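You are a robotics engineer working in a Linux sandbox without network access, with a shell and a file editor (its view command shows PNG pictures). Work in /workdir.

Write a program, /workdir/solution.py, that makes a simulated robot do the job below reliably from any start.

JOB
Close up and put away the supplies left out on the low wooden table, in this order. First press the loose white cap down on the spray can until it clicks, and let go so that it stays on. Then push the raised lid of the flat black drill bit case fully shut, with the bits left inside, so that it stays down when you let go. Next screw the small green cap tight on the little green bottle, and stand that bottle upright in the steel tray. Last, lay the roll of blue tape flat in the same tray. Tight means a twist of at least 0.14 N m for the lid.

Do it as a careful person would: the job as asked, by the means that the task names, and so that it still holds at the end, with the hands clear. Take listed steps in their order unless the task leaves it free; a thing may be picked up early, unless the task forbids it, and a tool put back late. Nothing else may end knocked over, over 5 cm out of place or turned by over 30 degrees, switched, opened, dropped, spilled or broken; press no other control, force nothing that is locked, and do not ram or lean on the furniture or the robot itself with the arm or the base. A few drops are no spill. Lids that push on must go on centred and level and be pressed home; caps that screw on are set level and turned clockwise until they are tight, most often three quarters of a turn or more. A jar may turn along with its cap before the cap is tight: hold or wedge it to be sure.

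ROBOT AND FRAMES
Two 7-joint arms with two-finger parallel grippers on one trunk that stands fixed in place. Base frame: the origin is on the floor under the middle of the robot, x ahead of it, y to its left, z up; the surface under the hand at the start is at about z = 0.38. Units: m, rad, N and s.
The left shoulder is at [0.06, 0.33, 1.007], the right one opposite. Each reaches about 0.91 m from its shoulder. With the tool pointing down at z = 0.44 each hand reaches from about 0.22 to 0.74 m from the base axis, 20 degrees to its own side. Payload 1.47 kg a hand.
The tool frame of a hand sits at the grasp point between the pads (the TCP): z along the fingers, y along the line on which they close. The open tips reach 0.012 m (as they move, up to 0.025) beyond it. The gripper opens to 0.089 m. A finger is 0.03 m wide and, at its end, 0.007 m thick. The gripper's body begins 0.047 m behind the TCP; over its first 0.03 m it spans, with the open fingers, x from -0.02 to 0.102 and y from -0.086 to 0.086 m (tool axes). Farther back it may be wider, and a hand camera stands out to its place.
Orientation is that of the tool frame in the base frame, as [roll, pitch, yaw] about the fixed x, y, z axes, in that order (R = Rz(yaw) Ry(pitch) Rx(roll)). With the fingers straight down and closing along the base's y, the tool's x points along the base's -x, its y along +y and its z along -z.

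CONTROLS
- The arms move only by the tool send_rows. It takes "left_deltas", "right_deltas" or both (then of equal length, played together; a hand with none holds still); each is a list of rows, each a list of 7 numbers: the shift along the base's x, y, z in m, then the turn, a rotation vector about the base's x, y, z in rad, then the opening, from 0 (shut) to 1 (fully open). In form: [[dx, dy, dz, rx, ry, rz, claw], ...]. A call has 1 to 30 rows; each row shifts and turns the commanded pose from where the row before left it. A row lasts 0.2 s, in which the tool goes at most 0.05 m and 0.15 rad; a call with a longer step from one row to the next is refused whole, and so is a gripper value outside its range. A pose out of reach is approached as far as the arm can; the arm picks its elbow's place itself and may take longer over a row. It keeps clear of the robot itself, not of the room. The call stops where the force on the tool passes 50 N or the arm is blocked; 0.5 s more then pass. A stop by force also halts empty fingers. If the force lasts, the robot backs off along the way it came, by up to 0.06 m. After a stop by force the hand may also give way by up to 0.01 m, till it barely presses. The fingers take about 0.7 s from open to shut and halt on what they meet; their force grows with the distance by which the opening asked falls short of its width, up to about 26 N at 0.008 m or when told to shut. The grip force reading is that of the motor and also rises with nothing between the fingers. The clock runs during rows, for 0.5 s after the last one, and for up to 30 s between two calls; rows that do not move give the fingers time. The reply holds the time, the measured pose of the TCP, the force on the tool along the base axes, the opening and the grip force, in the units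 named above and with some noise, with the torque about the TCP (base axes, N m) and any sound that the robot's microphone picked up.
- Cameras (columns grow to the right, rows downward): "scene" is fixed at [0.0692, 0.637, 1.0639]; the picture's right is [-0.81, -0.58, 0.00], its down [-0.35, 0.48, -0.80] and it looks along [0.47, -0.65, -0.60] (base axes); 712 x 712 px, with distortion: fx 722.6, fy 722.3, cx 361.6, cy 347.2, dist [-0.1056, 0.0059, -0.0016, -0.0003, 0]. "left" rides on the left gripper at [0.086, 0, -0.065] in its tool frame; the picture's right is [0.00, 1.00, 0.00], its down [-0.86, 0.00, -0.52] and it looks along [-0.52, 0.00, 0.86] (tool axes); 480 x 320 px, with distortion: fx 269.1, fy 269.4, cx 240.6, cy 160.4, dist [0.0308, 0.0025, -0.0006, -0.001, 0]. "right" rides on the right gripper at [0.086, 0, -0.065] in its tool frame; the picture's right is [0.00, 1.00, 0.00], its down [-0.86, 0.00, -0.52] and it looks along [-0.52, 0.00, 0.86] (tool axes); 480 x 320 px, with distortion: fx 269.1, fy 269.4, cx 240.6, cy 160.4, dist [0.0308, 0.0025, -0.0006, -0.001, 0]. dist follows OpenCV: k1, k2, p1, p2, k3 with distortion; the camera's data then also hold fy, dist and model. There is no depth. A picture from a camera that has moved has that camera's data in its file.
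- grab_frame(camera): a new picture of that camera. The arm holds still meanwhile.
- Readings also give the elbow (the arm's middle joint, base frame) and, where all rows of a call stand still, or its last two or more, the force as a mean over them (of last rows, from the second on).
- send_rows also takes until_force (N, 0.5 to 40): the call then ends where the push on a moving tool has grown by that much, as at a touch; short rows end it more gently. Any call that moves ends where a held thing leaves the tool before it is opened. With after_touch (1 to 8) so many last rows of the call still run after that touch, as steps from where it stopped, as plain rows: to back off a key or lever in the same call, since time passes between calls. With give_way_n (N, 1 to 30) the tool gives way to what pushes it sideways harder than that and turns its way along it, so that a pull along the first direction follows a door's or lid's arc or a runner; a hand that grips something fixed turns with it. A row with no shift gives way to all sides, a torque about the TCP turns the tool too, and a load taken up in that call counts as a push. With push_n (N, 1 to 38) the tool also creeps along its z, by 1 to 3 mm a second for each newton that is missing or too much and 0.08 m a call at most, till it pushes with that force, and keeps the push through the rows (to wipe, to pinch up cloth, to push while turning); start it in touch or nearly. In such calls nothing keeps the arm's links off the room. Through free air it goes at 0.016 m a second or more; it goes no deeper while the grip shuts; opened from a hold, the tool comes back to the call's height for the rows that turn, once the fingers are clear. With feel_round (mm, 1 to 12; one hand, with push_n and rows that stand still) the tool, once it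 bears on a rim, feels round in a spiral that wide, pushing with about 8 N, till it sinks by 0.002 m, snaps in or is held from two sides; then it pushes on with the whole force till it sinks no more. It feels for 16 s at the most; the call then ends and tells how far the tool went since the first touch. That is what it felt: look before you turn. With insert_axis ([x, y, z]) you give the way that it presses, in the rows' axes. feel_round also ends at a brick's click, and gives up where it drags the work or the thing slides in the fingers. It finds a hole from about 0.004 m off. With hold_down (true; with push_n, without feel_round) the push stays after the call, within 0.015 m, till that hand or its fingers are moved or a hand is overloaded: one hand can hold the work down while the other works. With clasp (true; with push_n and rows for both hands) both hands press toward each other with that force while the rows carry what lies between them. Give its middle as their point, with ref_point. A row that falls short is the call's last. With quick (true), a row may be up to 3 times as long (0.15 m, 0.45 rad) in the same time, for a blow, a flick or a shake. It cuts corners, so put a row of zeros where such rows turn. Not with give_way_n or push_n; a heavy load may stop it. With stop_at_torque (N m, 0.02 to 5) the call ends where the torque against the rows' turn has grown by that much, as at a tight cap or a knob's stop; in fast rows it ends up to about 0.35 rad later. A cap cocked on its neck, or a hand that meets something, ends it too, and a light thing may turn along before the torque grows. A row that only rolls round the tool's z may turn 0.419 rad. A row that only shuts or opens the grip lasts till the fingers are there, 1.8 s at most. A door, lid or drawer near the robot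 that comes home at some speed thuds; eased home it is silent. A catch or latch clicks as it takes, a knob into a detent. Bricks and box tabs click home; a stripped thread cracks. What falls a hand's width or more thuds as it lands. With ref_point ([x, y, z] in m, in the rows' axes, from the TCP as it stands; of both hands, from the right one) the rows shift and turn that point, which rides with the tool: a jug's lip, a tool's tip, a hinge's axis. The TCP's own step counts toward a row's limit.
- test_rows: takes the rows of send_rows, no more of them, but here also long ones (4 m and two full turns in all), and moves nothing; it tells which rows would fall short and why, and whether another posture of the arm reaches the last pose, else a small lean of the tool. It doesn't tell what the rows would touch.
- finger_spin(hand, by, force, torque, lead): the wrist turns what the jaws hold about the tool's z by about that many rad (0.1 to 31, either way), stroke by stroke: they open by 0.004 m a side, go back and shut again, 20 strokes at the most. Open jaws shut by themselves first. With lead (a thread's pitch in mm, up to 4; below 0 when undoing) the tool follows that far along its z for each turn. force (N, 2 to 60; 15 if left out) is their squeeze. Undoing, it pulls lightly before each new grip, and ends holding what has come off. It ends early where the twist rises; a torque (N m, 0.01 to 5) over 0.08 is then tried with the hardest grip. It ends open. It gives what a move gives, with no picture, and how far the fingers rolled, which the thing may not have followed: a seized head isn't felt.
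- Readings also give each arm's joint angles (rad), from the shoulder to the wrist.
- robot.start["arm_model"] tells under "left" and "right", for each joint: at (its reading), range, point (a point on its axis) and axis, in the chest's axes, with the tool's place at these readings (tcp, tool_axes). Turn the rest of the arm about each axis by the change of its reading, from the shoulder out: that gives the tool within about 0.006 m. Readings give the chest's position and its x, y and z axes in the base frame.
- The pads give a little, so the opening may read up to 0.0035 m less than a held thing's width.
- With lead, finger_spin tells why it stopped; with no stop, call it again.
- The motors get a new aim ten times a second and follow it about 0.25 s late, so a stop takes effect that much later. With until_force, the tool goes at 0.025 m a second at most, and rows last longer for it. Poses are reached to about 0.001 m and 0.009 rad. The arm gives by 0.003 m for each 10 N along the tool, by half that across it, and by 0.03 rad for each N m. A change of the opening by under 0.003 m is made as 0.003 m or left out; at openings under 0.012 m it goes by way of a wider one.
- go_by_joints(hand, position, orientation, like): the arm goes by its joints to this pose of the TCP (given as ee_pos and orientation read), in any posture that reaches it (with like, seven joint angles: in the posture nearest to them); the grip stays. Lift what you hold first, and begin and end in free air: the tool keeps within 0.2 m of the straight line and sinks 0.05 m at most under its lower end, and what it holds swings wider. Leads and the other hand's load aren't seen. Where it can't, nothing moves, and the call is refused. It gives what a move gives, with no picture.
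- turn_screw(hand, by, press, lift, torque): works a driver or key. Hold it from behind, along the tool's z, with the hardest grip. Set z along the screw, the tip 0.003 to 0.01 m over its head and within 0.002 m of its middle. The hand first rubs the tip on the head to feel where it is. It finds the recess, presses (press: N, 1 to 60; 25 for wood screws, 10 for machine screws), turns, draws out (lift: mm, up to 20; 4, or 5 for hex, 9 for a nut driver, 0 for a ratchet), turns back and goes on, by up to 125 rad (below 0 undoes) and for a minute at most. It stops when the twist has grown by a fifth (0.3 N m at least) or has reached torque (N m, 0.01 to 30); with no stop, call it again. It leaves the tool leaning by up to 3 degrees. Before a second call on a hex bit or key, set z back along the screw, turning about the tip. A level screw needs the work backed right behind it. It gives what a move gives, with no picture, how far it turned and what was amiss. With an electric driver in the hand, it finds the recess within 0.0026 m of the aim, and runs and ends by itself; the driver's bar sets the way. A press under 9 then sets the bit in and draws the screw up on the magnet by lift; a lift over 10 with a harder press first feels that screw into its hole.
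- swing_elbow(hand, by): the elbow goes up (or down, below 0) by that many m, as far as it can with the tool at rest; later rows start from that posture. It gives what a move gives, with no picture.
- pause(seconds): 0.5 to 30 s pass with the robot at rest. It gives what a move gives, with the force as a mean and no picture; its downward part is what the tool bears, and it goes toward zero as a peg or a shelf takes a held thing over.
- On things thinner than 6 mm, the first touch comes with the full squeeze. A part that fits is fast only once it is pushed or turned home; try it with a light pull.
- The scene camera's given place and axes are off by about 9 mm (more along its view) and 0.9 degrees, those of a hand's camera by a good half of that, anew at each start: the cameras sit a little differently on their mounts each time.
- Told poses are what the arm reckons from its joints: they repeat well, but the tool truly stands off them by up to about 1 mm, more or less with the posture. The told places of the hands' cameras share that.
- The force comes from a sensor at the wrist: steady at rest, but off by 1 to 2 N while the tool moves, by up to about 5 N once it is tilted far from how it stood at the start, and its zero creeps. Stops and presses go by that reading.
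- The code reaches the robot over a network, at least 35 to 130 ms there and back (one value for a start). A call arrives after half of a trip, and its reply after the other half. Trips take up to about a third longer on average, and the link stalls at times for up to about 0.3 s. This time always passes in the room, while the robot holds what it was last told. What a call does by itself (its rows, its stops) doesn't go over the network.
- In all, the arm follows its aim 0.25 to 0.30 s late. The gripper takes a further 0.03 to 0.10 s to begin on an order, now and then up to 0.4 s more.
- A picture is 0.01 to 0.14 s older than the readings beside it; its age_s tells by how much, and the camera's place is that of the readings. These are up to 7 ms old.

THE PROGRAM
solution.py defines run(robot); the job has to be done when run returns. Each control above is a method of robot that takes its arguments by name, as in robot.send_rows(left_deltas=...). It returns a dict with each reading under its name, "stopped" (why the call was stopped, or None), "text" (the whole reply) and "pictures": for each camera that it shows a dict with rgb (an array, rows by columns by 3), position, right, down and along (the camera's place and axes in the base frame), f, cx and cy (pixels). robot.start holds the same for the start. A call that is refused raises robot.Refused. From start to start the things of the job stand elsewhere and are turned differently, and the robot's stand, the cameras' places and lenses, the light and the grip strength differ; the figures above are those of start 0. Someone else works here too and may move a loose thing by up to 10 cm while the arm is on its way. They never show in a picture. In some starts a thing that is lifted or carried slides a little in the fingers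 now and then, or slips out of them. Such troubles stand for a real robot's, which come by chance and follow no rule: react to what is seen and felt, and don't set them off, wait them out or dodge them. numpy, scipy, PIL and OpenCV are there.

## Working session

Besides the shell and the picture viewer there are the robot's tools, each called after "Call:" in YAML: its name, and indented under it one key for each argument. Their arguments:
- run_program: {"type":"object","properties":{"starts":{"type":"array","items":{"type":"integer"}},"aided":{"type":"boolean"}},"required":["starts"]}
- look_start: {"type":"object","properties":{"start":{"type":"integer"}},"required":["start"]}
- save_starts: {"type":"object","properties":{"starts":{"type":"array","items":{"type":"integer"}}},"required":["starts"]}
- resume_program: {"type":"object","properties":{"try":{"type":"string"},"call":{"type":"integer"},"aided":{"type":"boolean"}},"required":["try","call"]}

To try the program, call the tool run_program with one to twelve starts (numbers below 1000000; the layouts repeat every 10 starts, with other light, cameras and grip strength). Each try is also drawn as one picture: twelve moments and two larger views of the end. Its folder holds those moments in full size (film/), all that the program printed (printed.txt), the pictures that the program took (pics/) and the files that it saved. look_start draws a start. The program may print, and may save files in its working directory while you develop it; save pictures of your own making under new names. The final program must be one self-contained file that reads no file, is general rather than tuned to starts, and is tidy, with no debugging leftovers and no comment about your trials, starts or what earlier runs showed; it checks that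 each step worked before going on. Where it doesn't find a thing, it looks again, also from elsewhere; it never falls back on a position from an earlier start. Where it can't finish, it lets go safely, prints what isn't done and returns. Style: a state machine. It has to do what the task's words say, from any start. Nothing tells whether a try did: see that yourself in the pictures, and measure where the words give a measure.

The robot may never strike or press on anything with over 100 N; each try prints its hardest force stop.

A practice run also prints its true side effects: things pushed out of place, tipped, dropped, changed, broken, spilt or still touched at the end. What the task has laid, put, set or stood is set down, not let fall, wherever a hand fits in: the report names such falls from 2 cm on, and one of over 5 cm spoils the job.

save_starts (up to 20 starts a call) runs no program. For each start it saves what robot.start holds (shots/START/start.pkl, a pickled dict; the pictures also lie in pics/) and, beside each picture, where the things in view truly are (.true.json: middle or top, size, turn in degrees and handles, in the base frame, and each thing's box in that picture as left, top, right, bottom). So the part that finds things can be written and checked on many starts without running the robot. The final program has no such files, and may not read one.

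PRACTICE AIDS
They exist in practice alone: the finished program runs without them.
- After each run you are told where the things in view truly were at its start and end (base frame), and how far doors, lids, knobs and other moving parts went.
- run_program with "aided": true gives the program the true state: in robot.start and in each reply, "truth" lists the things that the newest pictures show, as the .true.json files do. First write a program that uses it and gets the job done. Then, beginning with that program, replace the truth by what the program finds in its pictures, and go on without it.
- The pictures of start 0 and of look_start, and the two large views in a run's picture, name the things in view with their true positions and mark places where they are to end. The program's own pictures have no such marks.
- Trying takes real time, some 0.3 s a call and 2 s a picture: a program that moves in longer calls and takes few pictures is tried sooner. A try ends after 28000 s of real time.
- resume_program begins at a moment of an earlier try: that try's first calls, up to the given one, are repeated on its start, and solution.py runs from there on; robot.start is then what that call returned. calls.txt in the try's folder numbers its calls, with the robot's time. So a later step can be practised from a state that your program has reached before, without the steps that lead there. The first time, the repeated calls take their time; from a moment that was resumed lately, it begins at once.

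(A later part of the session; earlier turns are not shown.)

```bash
cd /workdir/dev; ls; wc -l parts/*; cat build.sh
```

```text
__pycache__
build.sh
ds.py
ed.py
emu.py
geo.py
hold_map.py
kin.py
lay.py
lib.py
log.sh
mk.sh
mock.py
mont.py
parts
rp.py
see.sh
showhold.py
stats.py
sum.sh
t1.py
t10.py
t11.py
t12.py
t13.py
t14.py
t15.py
t16.py
t17.py
t18.py
t2.py
t20.py
t21.py
t22.py
t23.py
t24.py
t25.py
t3.py
t4.py
t5.py
t6.py
t7.py
t8.py
t9.py
v0.py
v1.py
v10.py
v11.py
v12.py
v13.py
v14.py
v15.py
v16.py
v17.py
v18.py
v19.py
v2.py
v20.py
v21.py
v22.py
v23.py
v24.py
v3.py
v4.py
v5.py
v6.py
v7.py
v8.py
v9.py
vs.py
wd.py
  100 parts/a_head.py
  146 parts/b_camera.py
  179 parts/b_shapes.py
   58 parts/b_truth.py
  182 parts/b_vision.py
  448 parts/c_motion.py
  734 parts/d_job.py
   27 parts/z_dev.py
 1874 total
cd /workdir/dev/parts
V="b_camera.py b_shapes.py b_vision.py"
if [ "$1" = truth ]; then cat a_head.py b_truth.py c_motion.py d_job.py z_dev.py > /workdir/solution.py
elif [ "$1" = final ]; then cat a_head.py $V c_motion.py d_job.py | grep -v '#DEV' > /workdir/solution.py
else cat a_head.py $V c_motion.py d_job.py z_dev.py > /workdir/solution.py; fi
python3 -m py_compile /workdir/solution.py
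[ "$1" = final ] || sed -i 's/^def run(robot):/def run(robot):\n    import sys; sys.stdout=open("log.txt","w",buffering=1)/' /workdir/solution.py
[ "$2" = survey ] && sed -i 's/^ONLY_SURVEY = False/ONLY_SURVEY = True/' /workdir/solution.py
true
```

```bash
cd /workdir/dev; cat parts/a_head.py parts/c_motion.py
```

```text
"""Closes up the supplies on the low table and puts them away, as a state machine.

A hand's pose is [x, y, z, yaw, tilt]: yaw is the heading that points away from the hand's
camera, and tilt swings the fingers from straight down toward that heading. The fingers
always close along a level line, so a thing that is held stays upright at any yaw.
"""
import collections
import enum
import itertools
from dataclasses import dataclass, field, replace

import cv2
import numpy as np
from scipy.spatial.transform import Rotation

TABLE, TABLE_DEPTH, WALL_GAP = 0.38, 0.43, 0.01
UP = np.array([0.0, 0.0, 1.0])
FULL = 0.0888
SHOULDER = {'left': np.array([0.06, 0.33, 1.007]), 'right': np.array([0.06, -0.33, 1.007])}
OUTWARD = {'left': 1.0, 'right': -1.0}

CAN, WHITE_CAP, CASE = 'spray can', 'white cap', 'drill bit case'
BOTTLE, GREEN_CAP, TAPE, TRAY = 'bottle', 'green cap', 'tape', 'tray'
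RADIUS = {CAN: 0.033, WHITE_CAP: 0.033, BOTTLE: 0.022, GREEN_CAP: 0.014, TAPE: 0.031}
HEIGHT = {CAN: 0.179, WHITE_CAP: 0.051, BOTTLE: 0.128, GREEN_CAP: 0.016, TAPE: 0.019}
CAP_SEAT = {CAN: 0.147, BOTTLE: 0.118}
NECK, COLLAR, BOTTLE_SHOULDER = 0.011, 0.1105, 0.105
# The height on a thing's axis at which the pads take it, and how far past the TCP that point lies.
GRASP = {WHITE_CAP: (0.038, 0.0), BOTTLE: (0.115, 0.018), GREEN_CAP: (0.0105, 0.018), TAPE: (0.011, 0.014)}
CASE_SIZE = (0.028, 0.06, 0.02)
TRAY_FLOOR, TRAY_RIM = (0.071, 0.046, 0.004), (0.08, 0.055, 0.025)


class Setback(Exception):
    """A step did not work out; the job goes on from a fresh look."""


class NoWay(Setback):
    """No arm can get to where it is needed."""


@dataclass
class Thing:
    """Where a thing is: the middle of its foot, its turn, and the way its own top points."""
    name: str
    at: np.ndarray
    yaw: float = 0.0
    axis: np.ndarray = field(default_factory=UP.copy)
    lid: float = 0.0
    closed: bool = False
    squeeze: float = 1.0


def unit(v):
    return v / (np.linalg.norm(v, axis=-1, keepdims=True) + 1e-12)


def wrap(angle):
    return (angle + np.pi) % (2 * np.pi) - np.pi


def heading(yaw):
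    return np.stack([np.cos(yaw), np.sin(yaw), np.zeros_like(yaw)], -1)


def turned(yaw):
    return Rotation.from_euler('z', yaw).as_matrix()


def apart(a, b):
    return np.linalg.norm(np.asarray(a)[..., :2] - np.asarray(b)[..., :2], axis=-1)


def grid(*values):
    return np.array(list(itertools.product(*values)), float)


def pose_of(point, yaw, tilt):
    yaw, tilt, _ = np.broadcast_arrays(yaw, tilt, np.asarray(point)[..., 0])
    return np.concatenate([np.broadcast_to(point, yaw.shape + (3,)), yaw[..., None], tilt[..., None]], -1)


def moved(pose, shift=(0, 0, 0), up=0.0, yaw=0.0, tilt=0.0):
    return pose + pose_of(np.asarray(shift) + up * UP, yaw, tilt)


def tool_axes(pose):
    ahead, tilt = heading(pose[..., 3]), pose[..., 4, None]
    x = -np.cos(tilt) * ahead - np.sin(tilt) * UP
    z = np.sin(tilt) * ahead - np.cos(tilt) * UP
    return np.stack([x, np.cross(z, x), z], -1)


def drawn_back(pose, distance):
    return moved(pose, -distance * tool_axes(pose)[..., 2])


def tip_length(width):
    """How far the fingertips reach past the TCP at this opening."""
    return np.sqrt(0.055 ** 2 - (width / 2 - 0.0089) ** 2) - 0.030


# ---------------------------------------------------------------- room and reach

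def hand_spheres(width):
    """The hand as spheres [x, y, z, radius] in its tool frame."""
    tip, pad = tip_length(width), width / 2
    half = [(x, pad + 0.0035, tip - z, 0.004) for x in (-0.011, 0, 0.011) for z in (0.004, 0.013, 0.022)]
    half += [(x, pad + 0.007, tip - z, 0.008) for x in (-0.007, 0.007) for z in (0.034, 0.047)]
    knuckle = 0.043 + 0.35 * width
    half += [(0, (pad + knuckle) / 2, tip - 0.056, 0.014), (0, knuckle, tip - 0.064, 0.015),
             (0, 0.036, -0.068, 0.023), (0, 0.022, -0.098, 0.036), (-0.039, 0.005, -0.093, 0.019)]
    middle = [(0, 0, -0.069, 0.023), (-0.039, 0, -0.108, 0.021), (0.095, 0, -0.078, 0.028),
              (0.06, 0, -0.105, 0.014)] + [(0, 0, -z, 0.048) for z in (0.14, 0.18, 0.22, 0.26)]
    half = np.array(half)
    return np.concatenate([half, half * [1, -1, 1, 1], middle])


def wrist_centre(side, poses):
    along = tool_axes(poses)[..., 2]
    on_axis = poses[..., :3] - 0.247 * along
    inward = SHOULDER[side] - on_axis
    return on_axis + 0.076 * unit(inward - along * np.sum(inward * along, -1, keepdims=True))


def spheres_at(side, poses, width, load=None):
    """Middles and radii of the spheres that make up hand, load and wrist in these poses."""
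    hand = np.concatenate([hand_spheres(width), load.spheres()]) if load else hand_spheres(width)
    wrist = wrist_centre(side, poses)
    bulge = wrist + 0.05 * heading(bearing(side, wrist) + OUTWARD[side] * np.pi / 2)
    points = poses[..., None, :3] + hand[:, :3] @ np.swapaxes(tool_axes(poses), -1, -2)
    return np.concatenate([points, np.stack([wrist, bulge], -2)], -2), np.append(hand[:, 3], [0.055, 0.05])


def bearing(side, points):
    """The heading from a shoulder to these points."""
    way = np.asarray(points)[..., :3] - SHOULDER[side]
    return np.arctan2(way[..., 1], way[..., 0])


def raised(side, x, y, tilt=0.0):
    """Poses high over the table, with the hand's camera turned toward the robot's middle."""
    point = np.stack(np.broadcast_arrays(x, y, 0.76 if tilt else 0.78), -1)
    return pose_of(point, bearing(side, point) + OUTWARD[side] * 0.55, tilt)


def reach_cost(side, poses):
    """Grows as the arm nears its full stretch; infinite beyond it or beyond the wrist's turn."""
    spare = 0.642 - np.linalg.norm(wrist_centre(side, poses) - SHOULDER[side], axis=-1)
    twist = OUTWARD[side] * (poses[..., 3] - bearing(side, poses))
    cost = 0.012 / (np.clip(spare, 0, 0.07) + 0.006) + 0.8 * np.clip(-twist, 0, None)
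    return np.where((spare > 0) & (twist > -0.65) & (twist < 6.0), cost, np.inf)


@dataclass
class Block:
    """An upright box with rounded corners; with a wall thickness, only its sides."""
    middle: np.ndarray
    half: tuple
    yaw: float = 0.0
    corner: float = 0.0
    wall: float = 0.0

    def distance(self, points):
        q = np.abs((points - self.middle) @ turned(self.yaw)) - self.half
        x, y, z = q[..., 0] + self.corner, q[..., 1] + self.corner, q[..., 2]
        side = np.hypot(np.maximum(x, 0), np.maximum(y, 0)) + np.minimum(np.maximum(x, y), 0) - self.corner
        if self.wall:
            side = np.abs(side + self.wall / 2) - self.wall / 2
        return np.hypot(np.maximum(side, 0), np.maximum(z, 0)) + np.minimum(np.maximum(side, z), 0)


def post(at, radius, height):
    return Block(at + UP * height / 2, (radius, radius, height / 2), corner=radius)


def blocks_of(thing):
    name, at = thing.name, thing.at
    if name == TRAY:
        x, y, z = TRAY_RIM
        return [Block(at + UP * z / 2, (x, y, z / 2), thing.yaw, 0.02, x - TRAY_FLOOR[0])]
    if name == CASE:
        x, y, z = CASE_SIZE
        swing = -np.cos(thing.lid) * heading(thing.yaw) + np.sin(thing.lid) * UP
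        hinge = at + x * heading(thing.yaw) + z * UP
        lid = [Block(hinge + swing * part, (0.007, y, 0.007), thing.yaw) for part in (0.015, 0.035, 0.055)]
        return [Block(at + UP * 0.013, (x, y, 0.013), thing.yaw)] + (lid if thing.lid > 0.2 else [])
    if name == BOTTLE:
        return [post(at, RADIUS[name], 0.095), post(at, RADIUS[GREEN_CAP], 0.134 if thing.closed else HEIGHT[name])]
    return [post(at, RADIUS[name], CAP_SEAT[CAN] + HEIGHT[WHITE_CAP] if thing.closed else HEIGHT[name])]


@dataclass
class Load:
    """A thing in a hand: the middle of its foot in the tool frame, and the tilt that keeps it upright."""
    name: str
    width: float
    foot: np.ndarray
    level: float
    closed: bool = False

    @property
    def release(self):
        """The opening that lets it go. The bottle, which a touch would tip, gets all the room."""
        return FULL if self.name == BOTTLE else 2 * RADIUS[self.name] + 0.007

    def held(self, arm):
        """The thing as that arm now holds it."""
        axis = arm.axes @ tool_axes(pose_of(UP, 0.0, self.level))[2]
        squeeze = self.width / (2 * RADIUS[WHITE_CAP]) if self.name == WHITE_CAP else 1.0
        return Thing(self.name, arm.pose[:3] + arm.axes @ self.foot, arm.pose[3], axis, closed=self.closed, squeeze=squeeze)

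    def spheres(self):
        rim = (RADIUS[self.name] - 0.003) * heading(np.arange(12) * np.pi / 6)
        levels = np.linspace(0.003, min(HEIGHT[self.name], 0.09) - 0.003, 3)
        points = np.concatenate([rim + UP * level for level in levels] + [[UP * levels[0]]])
        points = self.foot + points @ tool_axes(pose_of(UP, 0.0, self.level))
        return np.column_stack([points, np.full(len(points), 0.003)])

    def pose_at(self, point, yaw):
        """The hand's pose in which the thing stands upright on this point."""
        pose = pose_of(point, yaw, self.level)
        return moved(pose, -tool_axes(pose) @ self.foot)


def grasp_of(name, tilt, closed=False):
    """How a thing comes to lie in a hand that takes it from above with this tilt."""
    (height, depth), width, floor, corner = GRASP[name], 2 * RADIUS[name], 0.0, 0.015
    if name == BOTTLE:
        # On the closed bottle the fingertips go well past the cap's lower rim, where they could catch.
        width, floor, corner = (2 * RADIUS[GREEN_CAP], BOTTLE_SHOULDER, 0.008) if closed else (2 * NECK, COLLAR, 0.008)
    height = max(height, floor + 0.003 + (tip_length(width) - depth) * np.cos(tilt) + corner * abs(np.sin(tilt)))
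    return Load(name, width, depth * UP - height * tool_axes(pose_of(UP, 0.0, tilt))[2], tilt, closed)


class Room:
    """What is known to stand where, and how far a hand would keep from it."""

    def __init__(self):
        self.things = {}
        self.wall = None
        self.bolts = []
        self.footprints = []
        self.parking = {}

    def blocks(self, skip=()):
        found = [Block(np.array([0.0, 0.0, 0.71]), (0.15, 0.46, 0.03))]
        if self.wall:
            yaw, offset = self.wall
            found.append(Block(heading(yaw) * (offset + 0.5), (0.5, 3.0, 3.0), yaw))
        for name, thing in self.things.items():
            if name not in skip:
                found += blocks_of(thing)
        if TRAY in self.things:
            tray = self.things[TRAY]
            found += [Block(tray.at + turned(tray.yaw) @ (a + b) / 2, (apart(a, b) / 2 + 0.007, 0.01, 0.008), tray.yaw, 0.006)
                      for a, b in self.bolts]
        return found

    def gaps(self, side, poses, width, skip=(), load=None, more=()):
        """For each pose, the gap that hand, wrist and load leave to each block."""
        points, radii = spheres_at(side, poses, width, load)
        skip = (*skip, load.name) if load else skip
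        return np.stack([(block.distance(points) - radii).min(-1) for block in [*self.blocks(skip), *more]], -1)

    def cost(self, side, paths, width, skip=(), load=None):
        """How cramped each path (an array of poses) is; infinite where it cannot be taken."""
        cost = reach_cost(side, paths).max(-1)
        able = np.isfinite(cost)
        parked = [post(pose[:3] - 0.025 * heading(pose[3]) - 0.17 * UP, 0.095, 0.5)
                  for other, pose in self.parking.items() if other not in (side, *skip)]
        gaps = self.gaps(side, paths[able], width, skip, load, parked).min(-2)
        cramp = 0.02 / (np.clip(gaps, 0, 0.06) + 0.002) - 0.02 / 0.062
        cost[able] += np.where(gaps > 0.0005, cramp, np.inf).sum(-1)
        return cost

    def spots(self, spacing):
        """Places that are surely on the table: they lie between places where things have stood."""
        hull = cv2.convexHull(np.array(self.footprints, np.float32)[:, :2] * 1000)
        low, high = hull.min((0, 1)) / 1000, hull.max((0, 1)) / 1000
        places = grid(np.arange(low[0], high[0], spacing), np.arange(low[1], high[1], spacing), [TABLE])
        return places[[cv2.pointPolygonTest(hull, (x * 1000, y * 1000), False) >= 0 for x, y, _ in places]]

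    def free_radius(self, places, skip=()):
        """How far the nearest thing is from each place on the table."""
        blocks = [Block(b.middle, b.half, b.yaw, b.corner) for b in self.blocks(skip)]
        return np.min([block.distance(places + UP * 0.01) for block in blocks], 0)

    def over_tray(self, places, margin=0.0):
        tray = self.things[TRAY]
        return (np.abs((places - tray.at) @ turned(tray.yaw))[..., :2] < np.subtract(TRAY_FLOOR[:2], margin)).all(-1)

    def in_tray(self, name):
        return bool(self.over_tray(self.things[name].at, RADIUS[name] - 0.006))


def sampled(path, spacing=0.02):
    """Poses all along the straight legs of a path."""
    poses = [path[0]]
    for a, b in zip(path, path[1:]):
        steps = int(max(np.linalg.norm((b - a)[:3]), 0.12 * np.abs(b - a)[3:].max()) / spacing) + 1
        poses += list(np.linspace(a, b, steps + 1)[1:])
    return np.array(poses)


# ---------------------------------------------------------------- arms

LINK_RADIUS = 0.052


class Link:
    """The robot, with its latest readings."""

    def __init__(self, robot):
        self.robot = robot
        self.reply = robot.start

    def call(self, control, **arguments):
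        try:
            self.reply = getattr(self.robot, control)(**arguments)
        except self.robot.Refused as refusal:
            raise Setback(f'{control} was refused: {refusal}') from refusal
        trace(self, control, arguments)  #DEV
        return self.reply

    @property
    def snapped(self):
        """Whether the last call was heard to snap something home."""
        return any(word in self.reply['text'] for word in ('snap', 'click'))

    def fits(self, rows):
        """Whether the arms could follow these rows (by side) from where they are."""
        length = max(map(len, rows.values()))
        deltas = {f'{side}_deltas': own + [[0.0] * 6 + own[-1][6:]] * (length - len(own)) for side, own in rows.items()}
        try:
            text = self.robot.test_rows(**deltas)['text']
        except self.robot.Refused as refusal:
            print('      test refused', refusal)  #DEV
            return False
        if 'fall short' in text: print('      test:', text[:170].replace('\n', ' | '))  #DEV
        return 'fall short' not in text


def link_gap(own, others):
    return np.linalg.norm(own[..., None, :] - others, axis=-1).min((-1, -2)) - 2 * LINK_RADIUS


class Chain:
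    """An arm's joints. Like the robot, it follows a path with the least motion of the joints."""

    def __init__(self, side, model, chest):
        self.side = side
        self.rest, self.limits = np.array(model['at']), np.array(model['range']).T
        self.points, self.axes = np.add(model['point'], chest), unit(np.array(model['axis']))
        self.tcp, self.tool = np.add(model['tcp'], chest), np.array(model['tool_axes']).T

    def forward(self, joints):
        """The TCP, the tool's axes, and a point on each joint's axis with its direction."""
        turn, shift, points, axes = np.eye(3), np.zeros(3), [], []
        turns = Rotation.from_rotvec((joints - self.rest)[:, None] * self.axes).as_matrix()
        for point, axis, own in zip(self.points, self.axes, turns):
            points.append(turn @ point + shift)
            axes.append(turn @ axis)
            shift, turn = shift + turn @ (point - own @ point), turn @ own
        return turn @ self.tcp + shift, turn @ self.tool, np.array(points), np.array(axes)

    def links(self, joints):
        """Middles of the spheres that make up the arm; its elbow and its wrist bulge outward."""
        tcp, tool, points, axes = self.forward(joints)
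        line = np.linspace(points[4] - axes[4] * ((points[4] - points[3]) @ axes[4]), points[4], 5)
        bulges = np.concatenate([np.outer([0.07, 0.06, 0.06, 0.04], axes[3]), np.outer([0.035, 0.06], axes[5])])
        outer = np.concatenate([points[3:4], line]) + OUTWARD[self.side] * bulges
        return np.concatenate([points[2:4], line, outer, tcp - np.outer([0.247, 0.17], tool[:, 2])])

    def swung(self, joints, pose, third):
        """The joints at the same pose with the elbow swung round till the third joint reads so."""
        joints = joints.copy()
        for value in np.repeat(np.linspace(joints[2], third, 5), 4):
            joints[2] = value
            joints += np.clip(self.step(joints, pose, np.arange(7) != 2), -0.3, 0.3)
        return joints

    def straight(self, pose):
        """The joints at a raised pose with the elbow up and the wrist unwound."""
        out, ahead = OUTWARD[self.side], bearing(self.side, pose)
        return self.swung(np.array([-out * ahead - 0.3, 0.3, 0.5, 2.4, -0.1, 0.7, out * (pose[3] - ahead) - 3.0]), pose, 0.5)

    def margins(self, joints):
        return np.minimum(joints - self.limits[0], self.limits[1] - joints)

    def step(self, joints, pose, free=np.ones(7)):
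        """The least change of the free joints that brings the tool toward a pose."""
        tcp, tool, points, axes = self.forward(joints)
        error = np.append(pose[:3] - tcp, 0.3 * Rotation.from_matrix(tool_axes(pose) @ tool.T).as_rotvec())
        jacobian = free[:, None] * np.hstack([np.cross(axes, tcp - points), 0.3 * axes])
        return jacobian @ np.linalg.solve(jacobian.T @ jacobian + 1e-4 * np.eye(6), error)

    def follow(self, joints, poses, margin):
        """The joints at each pose of a path; None if one of them comes too near its end."""
        needed, trail = np.minimum(margin, self.margins(joints) - 0.02), [joints]
        for pose in poses:
            trail.append(trail[-1] + self.step(trail[-1], pose))
            if (self.margins(trail[-1]) < needed).any() or np.abs(trail[-1] - trail[-2]).max() > 0.6:
                return None
        return np.array(trail)


class Arm:
    """One arm. Rows count from the pose last commanded, so that pose is kept as `aim`."""

    def __init__(self, link, side):
        self.link, self.side = link, side
        self.width = FULL
        self.load = None
        self.aim, self.aim_axes = np.zeros(5), None
        self.chain = Chain(side, link.reply['arm_model'][side], link.reply['chest position'])
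        self.aim_at_reading()
        self.home = raised(side, 0.42, self.pose[1], -0.2)

    def read(self, name):
        return np.array(self.link.reply[f'{self.side}_{name}'], float)

    @property
    def axes(self):
        return Rotation.from_euler('xyz', self.read('orientation')).as_matrix()

    @property
    def joints(self):
        return self.read('joint angles')

    @property
    def pose(self):
        axes = self.axes
        yaw = self.aim[3] + wrap(np.arctan2(-axes[0, 1], axes[1, 1]) - self.aim[3])
        return pose_of(self.read('ee_pos'), yaw, np.arctan2(axes[:, 2] @ heading(yaw), -axes[2, 2]))

    @property
    def span(self):
        """The opening that the fingers have, or are about to have."""
        return self.load.width if self.load else self.width

    @property
    def foot(self):
        """Where the middle of the load's foot is."""
        return self.load.held(self).at

    def aim_at_reading(self):
        self.aim, self.aim_axes = self.pose, self.axes

    def gap_to(self, other, poses):
        """How far this hand would be from the other hand in each of these poses."""
        points, radii = spheres_at(self.side, poses, self.span, self.load)
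        others, other_radii = (part[:-2] for part in spheres_at(other.side, other.pose, other.read('opening')))
        return (np.linalg.norm(points[..., None, :] - others, axis=-1) - radii[:, None] - other_radii).min((-1, -2))

    def trail(self, joints, path, room, margin=0.08, gap=0.015):
        """The joints and links along a path, if the joints have room and the links keep clear of everything."""
        trail = self.chain.follow(joints, sampled(path, 0.01), margin)
        if trail is None:
            return None, None
        links = np.array([self.chain.links(joints) for joints in trail[::3]])
        gaps = np.array([block.distance(links[:, :-2]).min(-1) - LINK_RADIUS for block in room.blocks()])
        return (trail, links) if (gaps.min(1) > np.minimum(gap, gaps[:, 0] - 0.003)).all() else (None, None)

    def take_up(self, pose, joints):
        """From close by, takes up a pose in the posture that these joints give."""
        if np.abs(joints - self.joints).max() > 0.2:
            print('    take up', self.joints, joints)  #DEV
            self.link.call('go_by_joints', hand=self.side, position=pose[:3].tolist(), like=joints.tolist(),
                           orientation=Rotation.from_matrix(tool_axes(pose)).as_euler('xyz').tolist())
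            self.aim = pose
            self.aim_at_reading()
        self.go(pose)

    def straighten(self):
        self.take_up(self.home, self.chain.straight(self.home))

    def swing(self, third):
        pose = self.aim
        for value in np.linspace(self.joints[2], third, 3)[1:]:
            self.take_up(pose, self.chain.swung(self.joints, pose, value))

    def steps(self, path, step, turn):
        """A path cut into one pose for each row."""
        poses = [self.aim]
        for goal in path:
            change = goal - poses[-1]
            count = int(max(np.linalg.norm(change[:3]) / step, np.hypot(*change[3:]) / turn)) + 1
            poses += list(np.linspace(poses[-1], goal, count + 1)[1:])
        return np.array(poses[1:])

    def rows(self, poses):
        shifts = np.diff(poses[:, :3], axis=0, prepend=[self.aim[:3]])
        axes = np.concatenate([[self.aim_axes], tool_axes(poses)])
        spins = Rotation.from_matrix(axes[1:] @ np.swapaxes(axes[:-1], 1, 2)).as_rotvec()
        return np.column_stack([shifts, spins, np.full(len(poses), self.width / FULL)]).tolist()

    def trial_rows(self, path):
        return self.rows(self.steps(path, 0.3, 1.2))

    def send(self, poses, **options):
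        """Plays one row for each pose. Returns whether one of the options' stops ended them early."""
        for first in range(0, len(poses), 24):
            part = poses[first:first + 24]
            reply = self.link.call('send_rows', **{f'{self.side}_deltas': self.rows(part)}, **options)
            fell_short = 'out of reach' in reply['text']
            if reply['stopped'] and "row's line" in reply['stopped']:
                line = sampled([self.aim, *part], 0.0002)
                self.aim = line[np.argmin(np.linalg.norm(line[:, :3] - self.read('ee_pos'), axis=1))]
                self.aim_axes = tool_axes(self.aim)
            elif reply['stopped'] or fell_short:
                self.aim_at_reading()
            else:
                self.aim, self.aim_axes = part[-1], tool_axes(part[-1])
            if self.load and self.read('opening') < 0.6 * self.load.width:
                name, self.load = self.load.name, None
                raise Setback(f'the {name} slipped from the fingers')
            if fell_short or reply['stopped'] and (not options or 'blocked' in reply['stopped']):
                raise Setback(f'the {self.side} arm did not get through: {reply["stopped"] or "out of reach"}')
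            if reply['stopped']:
                return True
        return False

    def go(self, *path):
        """Moves along the legs of a path, coming to rest at each corner."""
        for goal in path:
            if np.abs(goal - self.aim).max() > 0.0002:
                self.send(self.steps([goal], 0.025 if self.load else 0.04, 0.115))

    def settle(self, goal):
        """Goes to a pose in free air and makes up for what the arm is off by."""
        self.go(goal)
        if np.linalg.norm((goal - self.pose)[:3]) > 0.0015:
            self.aim = self.aim + 0.7 * (self.pose - self.aim) * [1, 1, 1, 0, 0]
            self.go(goal)

    def feel(self, *path, force=3.5):
        """Moves slowly along a path. Returns whether something was touched on the way."""
        return self.send(self.steps(path, 0.005, 0.1), until_force=force)

    def nudge(self, up=0.0, yaw=0.0, rows=1, **options):
        """Changes the commanded pose, whatever holds the tool back from it."""
        return self.send(np.linspace(self.aim, moved(self.aim, up=up, yaw=yaw), rows + 1)[1:], **options)

    def grip(self, width):
        self.load, self.width = None, float(min(width, FULL))
        self.nudge()
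        return float(self.read('opening'))
```

```bash
cd /workdir/dev; sed -n 1,380p parts/d_job.py
```

```text
# ---------------------------------------------------------------- the job

TRAVEL = 0.64
TILTS = (0.0, 0.15, 0.3, 0.45, 0.6)
STROKE = 0.4
TIGHT = 0.22
ELBOW_UP, ELBOW_OUT = 0.2, 1.0
# Where each hand looks over the table from: x, y, the turn of its wrist, and its tilt.
OUTLOOKS = {'left': ((0.55, 0.12, 0.15, -0.05), (0.45, 0.08, 1.9, -0.3), (0.55, 0.12, 3.6, -0.1)),
            'right': ((0.33, -0.36, 0.35, -0.2), (0.39, -0.08, 1.9, -0.3), (0.49, -0.12, 3.6, -0.1))}


def yaws_of(side):
    return OUTWARD[side] * np.arange(-1.5, 5.4, 0.15)


def descent(poses, *heights):
    """Paths that come down on the poses from these heights above them."""
    return np.stack([moved(poses, up=height) for height in heights], -2)


def hold_path(spot, yaw, tilt):
    """How a slanted hand comes down behind the bottle and in round its body."""
    grip = drawn_back(pose_of(spot + 0.068 * UP, yaw, tilt), 0.012)
    back = -heading(grip[..., 3])
    return np.stack([moved(grip, 0.03 * back, 0.19, -0.6, -0.35), moved(grip, 0.03 * back, 0.14, 0.0, -0.25),
                     moved(grip, 0.03 * back, 0.08, 0.0, -0.15), moved(grip, 0.025 * back, 0.01), grip], -2)


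def screw_path(spot, yaw):
    """How the other hand, facing the one that holds, comes down on the neck and makes a stroke."""
    seated = grasp_of(GREEN_CAP, 0.0).pose_at(spot + CAP_SEAT[BOTTLE] * UP, yaw + np.pi)
    return np.stack([moved(seated, up=0.05, yaw=STROKE), moved(seated, yaw=STROKE), seated,
                     moved(seated, yaw=-STROKE)], -2)


def aside_of(hold):
    """Where the screwing hand swings its elbow out of the way of the arm that holds, and back."""
    return pose_of(np.array([0.52, hold[-1, 1] + 0.2, TRAVEL + 0.01]), hold[-1, 3] + np.pi, 0.0)


class State(enum.Enum):
    SURVEY = enum.auto()
    FETCH_WHITE_CAP = enum.auto()
    FIT_WHITE_CAP = enum.auto()
    PRESS_WHITE_CAP = enum.auto()
    SHUT_CASE = enum.auto()
    STAGE_BOTTLE = enum.auto()
    HOLD_BOTTLE = enum.auto()
    FETCH_GREEN_CAP = enum.auto()
    SEAT_GREEN_CAP = enum.auto()
    TIGHTEN = enum.auto()
    STOW_BOTTLE = enum.auto()
    STOW_TAPE = enum.auto()
    CHECK = enum.auto()
    RECOVER = enum.auto()
    GIVE_UP = enum.auto()
    END = enum.auto()


class Job:
    def __init__(self, robot):
        self.link = Link(robot)
        self.left, self.right = Arm(self.link, 'left'), Arm(self.link, 'right')
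        self.arms = (self.left, self.right)
        self.room = Room()
        self.room.parking = {arm.side: arm.home for arm in self.arms}
        self.things = self.room.things
        self.sight = Sight(robot, self.room)
        self.hold = None
        self.awkward = []
        self.clicked = self.shut = self.tight = False
        self.screwed = 0.0
        self.setbacks = 0

    def run(self):
        state = State.SURVEY
        while state is not State.END:
            print(state.name.lower().replace('_', ' '))
            try:
                state = getattr(self, state.name.lower())()
            except Setback as setback:
                print(f'  setback: {setback}')
                self.setbacks += 1
                state = State.RECOVER if self.setbacks <= 7 else State.GIVE_UP

    def open_steps(self):
        """The steps that are not done, in their order, each with the state that begins it."""
        def stowed(name):
            return name in self.things and TRAY in self.things and self.room.in_tray(name)

        def closed(name):
            return name in self.things and self.things[name].closed

        steps = [(closed(CAN), State.FETCH_WHITE_CAP, 'the white cap is not on the can'),
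                 (self.clicked, State.PRESS_WHITE_CAP, 'the white cap is not pressed home'),
                 (closed(CASE) and self.shut, State.SHUT_CASE, 'the drill bit case is not shut'),
                 (closed(BOTTLE) and self.tight, State.STAGE_BOTTLE, 'the green cap is not tight on the bottle'),
                 (stowed(BOTTLE), State.STOW_BOTTLE, 'the bottle does not stand in the tray'),
                 (stowed(TAPE), State.STOW_TAPE, 'the tape does not lie in the tray')]
        return [(state, words) for done, state, words in steps if not done]

    def next_step(self):
        return next((state for state, _ in self.open_steps()), State.CHECK)

    # -------------------------------------------------- getting there

    def other(self, arm):
        return self.right if arm is self.left else self.left

    def routes(self, arm, goal):
        """Clear ways to a pose, two at each height, the shortest first. Loads go low; empty hands go over everything."""
        start = arm.aim
        near = apart(start, goal) < 0.04 and abs(start[3] - goal[3]) < 0.4
        lowest = min(start[2], goal[2]) if arm.load or near else min(start[2], TRAVEL) if self.hold is not None else TRAVEL
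        vias = [None, *grid(np.arange(0.34, 0.6, 0.06), np.arange(-0.36, 0.37, 0.06))]
        ways = []
        for height, via in itertools.product(np.arange(lowest, max(lowest, 0.72) + 0.01, 0.03), vias):
            way = [moved(pose, up=max(0.0, height - pose[2])) for pose in (start, goal)]
            if via is not None:
                share = apart(start, via) / (apart(start, via) + apart(via, goal) + 1e-9)
                way.insert(1, np.concatenate([via, (way[0] + share * (way[1] - way[0]))[2:]]))
            ways.append((sum(apart(a, b) for a, b in zip(way, way[1:])) + 3 * height + 0.03 * len(way), height, way + [goal]))
        found = collections.Counter()
        for _, height, way in sorted(ways, key=lambda item: item[0]):
            poses = sampled([start] + way)
            if found[height] < 4 and np.isfinite(reach_cost(arm.side, poses[len(poses) // 10:])).all():
                gaps = self.room.gaps(arm.side, poses, arm.span, load=arm.load)
                gaps = np.column_stack([gaps, arm.gap_to(self.other(arm), poses)])
                needed = np.minimum(0.025, np.minimum(gaps[0], gaps[-1]) - 0.002)
                if (gaps.min(0) > needed).all() and gaps[-1, -1] > 0:
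                    found[height] += 1
                    if found[height] in (1, 4):
                        yield way

    def can_return(self, arm, path):
        """Whether an arm can follow a path, clear of the other arm, and get back to its parking place unwound."""
        back = [moved(path[-1], up=max(0.0, TRAVEL - path[-1][2])), self.room.parking[arm.side]]
        if self.hold is not None:
            back = []
        trail, links = arm.trail(arm.joints, [arm.aim, *path, *back], self.room)
        if trail is None or abs(trail[-1, 4]) > 0.6 and self.hold is None:
            return False
        other = self.other(arm)
        gaps = link_gap(links, other.chain.links(other.joints))
        return gaps.min() > min(0.02, gaps[0] - 0.005)

    def travel(self, arm, path, suits=None):
        """Goes to the first pose of a path if the arm can also follow the rest. Returns whether it did."""
        for way in filter(suits, self.routes(arm, path[0])):
            whole = [*way, *path[1:]]
            if self.can_return(arm, whole) and self.link.fits({arm.side: arm.trial_rows(whole)}):
                arm.go(*way)
                return True
        return False

    def parking(self, arm):
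        poses = raised(arm.side, 0.39, OUTWARD[arm.side] * np.arange(-0.1, 0.46, 0.02))
        roomy = self.room.gaps(arm.side, poses, FULL)[:, 1:].min(-1) > 0.06
        return poses[roomy & (OUTWARD[arm.side] * (poses[:, 1] - arm.home[1]) < 0.11)][-1]

    def park(self, arm):
        goal = self.room.parking[arm.side]
        if np.abs(arm.pose - goal).max() > 0.05 and not self.travel(arm, [goal]):
            arm.go(moved(arm.aim, up=max(0.0, 0.7 - arm.pose[2]), tilt=-arm.aim[4]))
            if not self.travel(arm, [goal]):
                raise Setback(f'the {arm.side} hand finds no way back')

    def make_way(self, arm):
        other = self.other(arm)
        if not other.load and not (self.hold is not None and other is self.right):
            self.park(other)

    def travel_to_best(self, options):
        """Of the options (cost, arm, path), goes to the start of the best that its arm can follow. Returns them, or None."""
        failed = []
        for cost, arm, path in sorted((o for o in options if np.isfinite(o[0])), key=lambda o: o[0]):
            if any(arm is other and np.abs((path - tried) * [10, 10, 10, 1, 3]).max() < 0.4 for other, tried in failed):
                continue
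            self.make_way(arm)
            print('    try', arm.side, 'cost %.2f' % cost, path[-1])  #DEV
            if self.travel(arm, path):
                return arm, path
            failed.append((arm, path))
            if len(failed) == 10:
                break
        return None

    def reach(self, options, what):
        chosen = self.travel_to_best(options)
        if not chosen:
            raise NoWay(f'no clear way to the {what}')
        return chosen

    def options(self, arm, paths, width, skip=(), extra=0.0, load=None):
        """The paths as options (cost, arm, path), the best first."""
        cost = self.room.cost(arm.side, paths, width, skip, load) + extra
        cost += 0.12 * np.abs(paths[:, 0, 3] - arm.pose[3]) + np.abs(paths[:, -1, 4])
        return [(cost[i], arm, paths[i]) for i in np.argsort(cost)]

    def approach(self, name, plan):
        """Brings a hand over a thing and looks at it there, starting anew if it is not where it was."""
        for _ in range(4):
            was = self.things[name]
            arm, path = self.reach(plan(), name)
            if not self.sight.find(name, [self.sight.look(arm)]):
                self.search(name, arm)
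                continue
            now = self.things[name]
            if apart(was.at, now.at) < 0.008 and abs(wrap(was.yaw - now.yaw)) < 0.1:
                return arm, moved(path, now.at - was.at)
            print('    MOVED', name, was.at, now.at)  #DEV
        raise Setback(f'the {name} does not stay put')

    def overlook(self, arm, point, twist, tilt):
        """The view, if it is to be had, from high over a place with the wrist turned by so much."""
        offsets = np.arange(-0.16, 0.17, 0.04)
        spots = grid(point[0] + offsets, point[1] + offsets, [0.74])
        poses = pose_of(spots, bearing(arm.side, spots) + OUTWARD[arm.side] * twist, tilt)[:, None]
        there = self.travel_to_best(self.options(arm, poses, FULL, extra=15 * apart(spots, point)))
        if not there: print('  setback (note) no outlook')  #DEV
        return [self.sight.look(arm)] if there else []

    def look_round(self):
        """Looks at the whole table with both hands, each from four places, and finds everything on it."""
        views, aside = [], 0.2 * (self.setbacks % 3)
        for arm in self.arms:
            arm.go(pose_of(arm.home[:3], arm.aim[3] + bearing(arm.side, arm.home) - bearing(arm.side, arm.aim), 0.0))
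            arm.straighten()
            views.append(self.sight.look(arm))
        self.sight.find_wall(views)
        self.room.parking = {arm.side: self.parking(arm) for arm in self.arms}
        for arm in self.arms:
            for x, y, twist, tilt in OUTLOOKS[arm.side]:
                views += self.overlook(arm, (x, y + aside / 8), twist + aside, tilt)
            if self.travel(arm, [arm.home]):
                arm.straighten()
            self.park(arm)
        self.sight.survey(views)

    def search(self, name, arm):
        """Looks for a thing from higher up, from one side after another."""
        start, views = arm.aim, []
        for ahead, turn in ((0.0, 0.0), (0.09, 0.0), (0.03, 1.2), (0.03, -1.2), (-0.08, 0.0)):
            if self.travel(arm, [moved(start, ahead * heading(start[3]), up=0.72 - start[2], yaw=turn)]):
                views.append(self.sight.look(arm))
                if self.sight.find(name, views, anywhere=True):
                    return
        raise Setback(f'the {name} is not to be seen')

    def close_in(self, arm, name, poses, force=3.5):
        """Feels its way through poses toward a thing. Returns whether the way was free and the thing stayed put."""
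        start = self.things[name].at
        for pose in poses:
            touched = arm.feel(moved(pose, self.things[name].at - start), force=force)
            if touched or not self.sight.confirm(name, self.sight.look(arm)):
                return False
        return True

    # -------------------------------------------------- taking and setting down

    def placings(self, arm, load, points, hover):
        """Paths, at every yaw, on which a load is set on one of these points."""
        poses = load.pose_at(np.atleast_2d(points)[:, None], yaws_of(arm.side)).reshape(-1, 5)
        return descent(poses, hover, hover / 2, 0.015, 0.0)

    def take(self, name, onward, arms=None, tilts=TILTS):
        """Picks a thing up. `onward` gives the options for delivering a given load with a given arm."""
        def plan():
            options = []
            for arm, tilt in itertools.product(arms or self.arms, tilts):
                load = grasp_of(name, tilt, self.things[name].closed)
                paths = self.placings(arm, load, self.things[name].at, 0.07)
                extra, _, delivery = onward(arm, load)[0]
                extra += (4 * tilt if HEIGHT[name] < 0.03 else 0.0) + 0.06 * np.abs(paths[:, 0, 3] - delivery[0, 3])
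                extra += self.room.cost(arm.side, paths[:, -1:], load.width, [name]) / 2
                grasps = self.options(arm, paths, min(load.width + 0.024, FULL), [name], extra)
                cost, _, grasp = grasps[0]
                if np.isfinite(cost):
                    lifted = moved(grasp[-1], up=delivery[0, 2] - grasp[-1, 2])
                    trail, _ = arm.trail(arm.joints, [arm.aim, *grasp, lifted, *delivery], self.room, gap=0.02)
                    print('      grasp', arm.side, tilt, 'cost %.2f' % cost, 'yaws', grasp[0, 3].round(2), delivery[0, 3].round(2), None if trail is None else (np.abs(trail[:, 5]).min().round(2), trail[-1].round(1)))  #DEV
                    options += [(cost + (4.0 if trail is None else max(abs(trail[-1, 4]) - 1.0, 0.0)), arm, path) for cost, _, path in grasps]
            return options

        for _ in range(3):
            for arm in arms or self.arms:
                if arm.width < FULL and self.hold is None or arm is self.left:
                    arm.width = FULL
            arm, path = self.approach(name, plan)
            load = grasp_of(name, path[-1, 4], self.things[name].closed)
            arm.width = min(load.width + 0.024, FULL)
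            if self.close_in(arm, name, path[1::2]):
                arm.settle(load.pose_at(self.things[name].at, path[-1, 3]))
                width = arm.grip(0.0)
                if -0.2 * load.width - 0.002 < width - load.width < 0.008 and self.lift(arm, replace(load, width=width)):
                    return arm
                arm.grip(load.width + 0.024)
            arm.go(moved(arm.aim, up=path[0, 2] - arm.aim[2]))
        raise Setback(f'the {name} cannot be gripped')

    def lift(self, arm, load):
        """Lifts what the fingers have shut on. Returns whether it came along; else it is back on the table."""
        thing, grasp = self.things.pop(load.name), arm.aim
        arm.load = replace(load, foot=(thing.at - arm.pose[:3]) @ arm.axes * [1, 0, 1])
        self.sight.look(arm, resting=True)
        arm.go(moved(grasp, up=0.025))
        self.sight.look(arm)
        if arm.foot[2] - thing.at[2] > 0.017:
            return True
        arm.feel(grasp, force=3.0)
        self.things[load.name] = thing
        return False

    def lower(self, arm, point, yaw, clearance, base=None):
        """Lowers the load on a point, which may lie on another thing. Returns whether something bore it."""
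        arm.settle(arm.load.pose_at(point + clearance * UP, yaw))
        view = self.sight.look(arm)
        if base:
            was = self.things[base].at
            if not self.sight.confirm(base, view):
                return False
            point = point + self.things[base].at - was
        arm.settle(arm.load.pose_at(point + clearance * UP, yaw))
        touched = arm.feel(arm.load.pose_at(point - 0.012 * UP, yaw), force=3.0)
        if abs(arm.foot[2] - point[2]) > 0.003:
            self.sight.look(arm)
        print('    lowered', touched, 'height %.1f' % (1000 * (arm.foot[2] - point[2])))  #DEV
        return touched

    def set_down(self, arm, path, base=None):
        """Sets the load down at the end of a path, lets go and draws back. Returns whether it came down there."""
        load = arm.load
        point = path[-1, :3] + tool_axes(path[-1]) @ load.foot
        point[2] = TABLE + (TRAY_FLOOR[2] if base else 0.0)
        touched = self.lower(arm, point, path[-1, 3], 0.03, base)
        tips = spheres_at(arm.side, arm.pose, load.width)[0][:, 2].min() - 0.004
        if not touched or min(arm.foot[2], tips) - point[2] > (0.005 if base else 0.012):
            arm.go(moved(arm.aim, up=max(0.0, path[0, 2] - arm.aim[2])))
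            return False
        self.things[load.name] = Thing(load.name, np.append(arm.foot[:2], point[2]), closed=load.closed)
        arm.grip(load.release)
        arm.go(moved(arm.aim, up=0.07))
        arm.grip(FULL)
        return True

    def table_options(self, arm, load, spots):
        return self.options(arm, self.placings(arm, load, spots, 0.03), load.release, load=load)

    def set_on_table(self, arm, spots):
        name = arm.load.name
        for _ in range(3):
            _, path = self.reach(self.table_options(arm, arm.load, spots), f'place for the {name}')
            if self.set_down(arm, path):
                if not self.sight.find(name, [self.sight.look(arm)]):
                    raise Setback(f'the {name} does not stand where it was put')
                return
        raise Setback(f'the {name} cannot be set down')

    def fetch(self, name, onward, goal):
        """Picks a thing up for delivery. If no one grip serves for both, it is first moved nearer to its goal."""
        try:
            return self.take(name, onward)
        except NoWay:
            print('  setback (note) relay', name)  #DEV
            self.shift(name, self.free_spots(name, self.things[goal].at, 8))
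            return self.take(name, onward)

    def shift(self, name, spots):
        """Moves a thing to one of these places on the table."""
        self.set_on_table(self.take(name, lambda arm, load: self.table_options(arm, load, spots)), spots)

    def free_spots(self, name, near, count=4):
        spots = self.room.spots(0.02)
        roomy = np.minimum(self.room.free_radius(spots, [name]) - RADIUS[name], 0.04)
        return spots[np.argsort(apart(spots, near) - 8 * roomy)[:count]]

    # -------------------------------------------------- states
```

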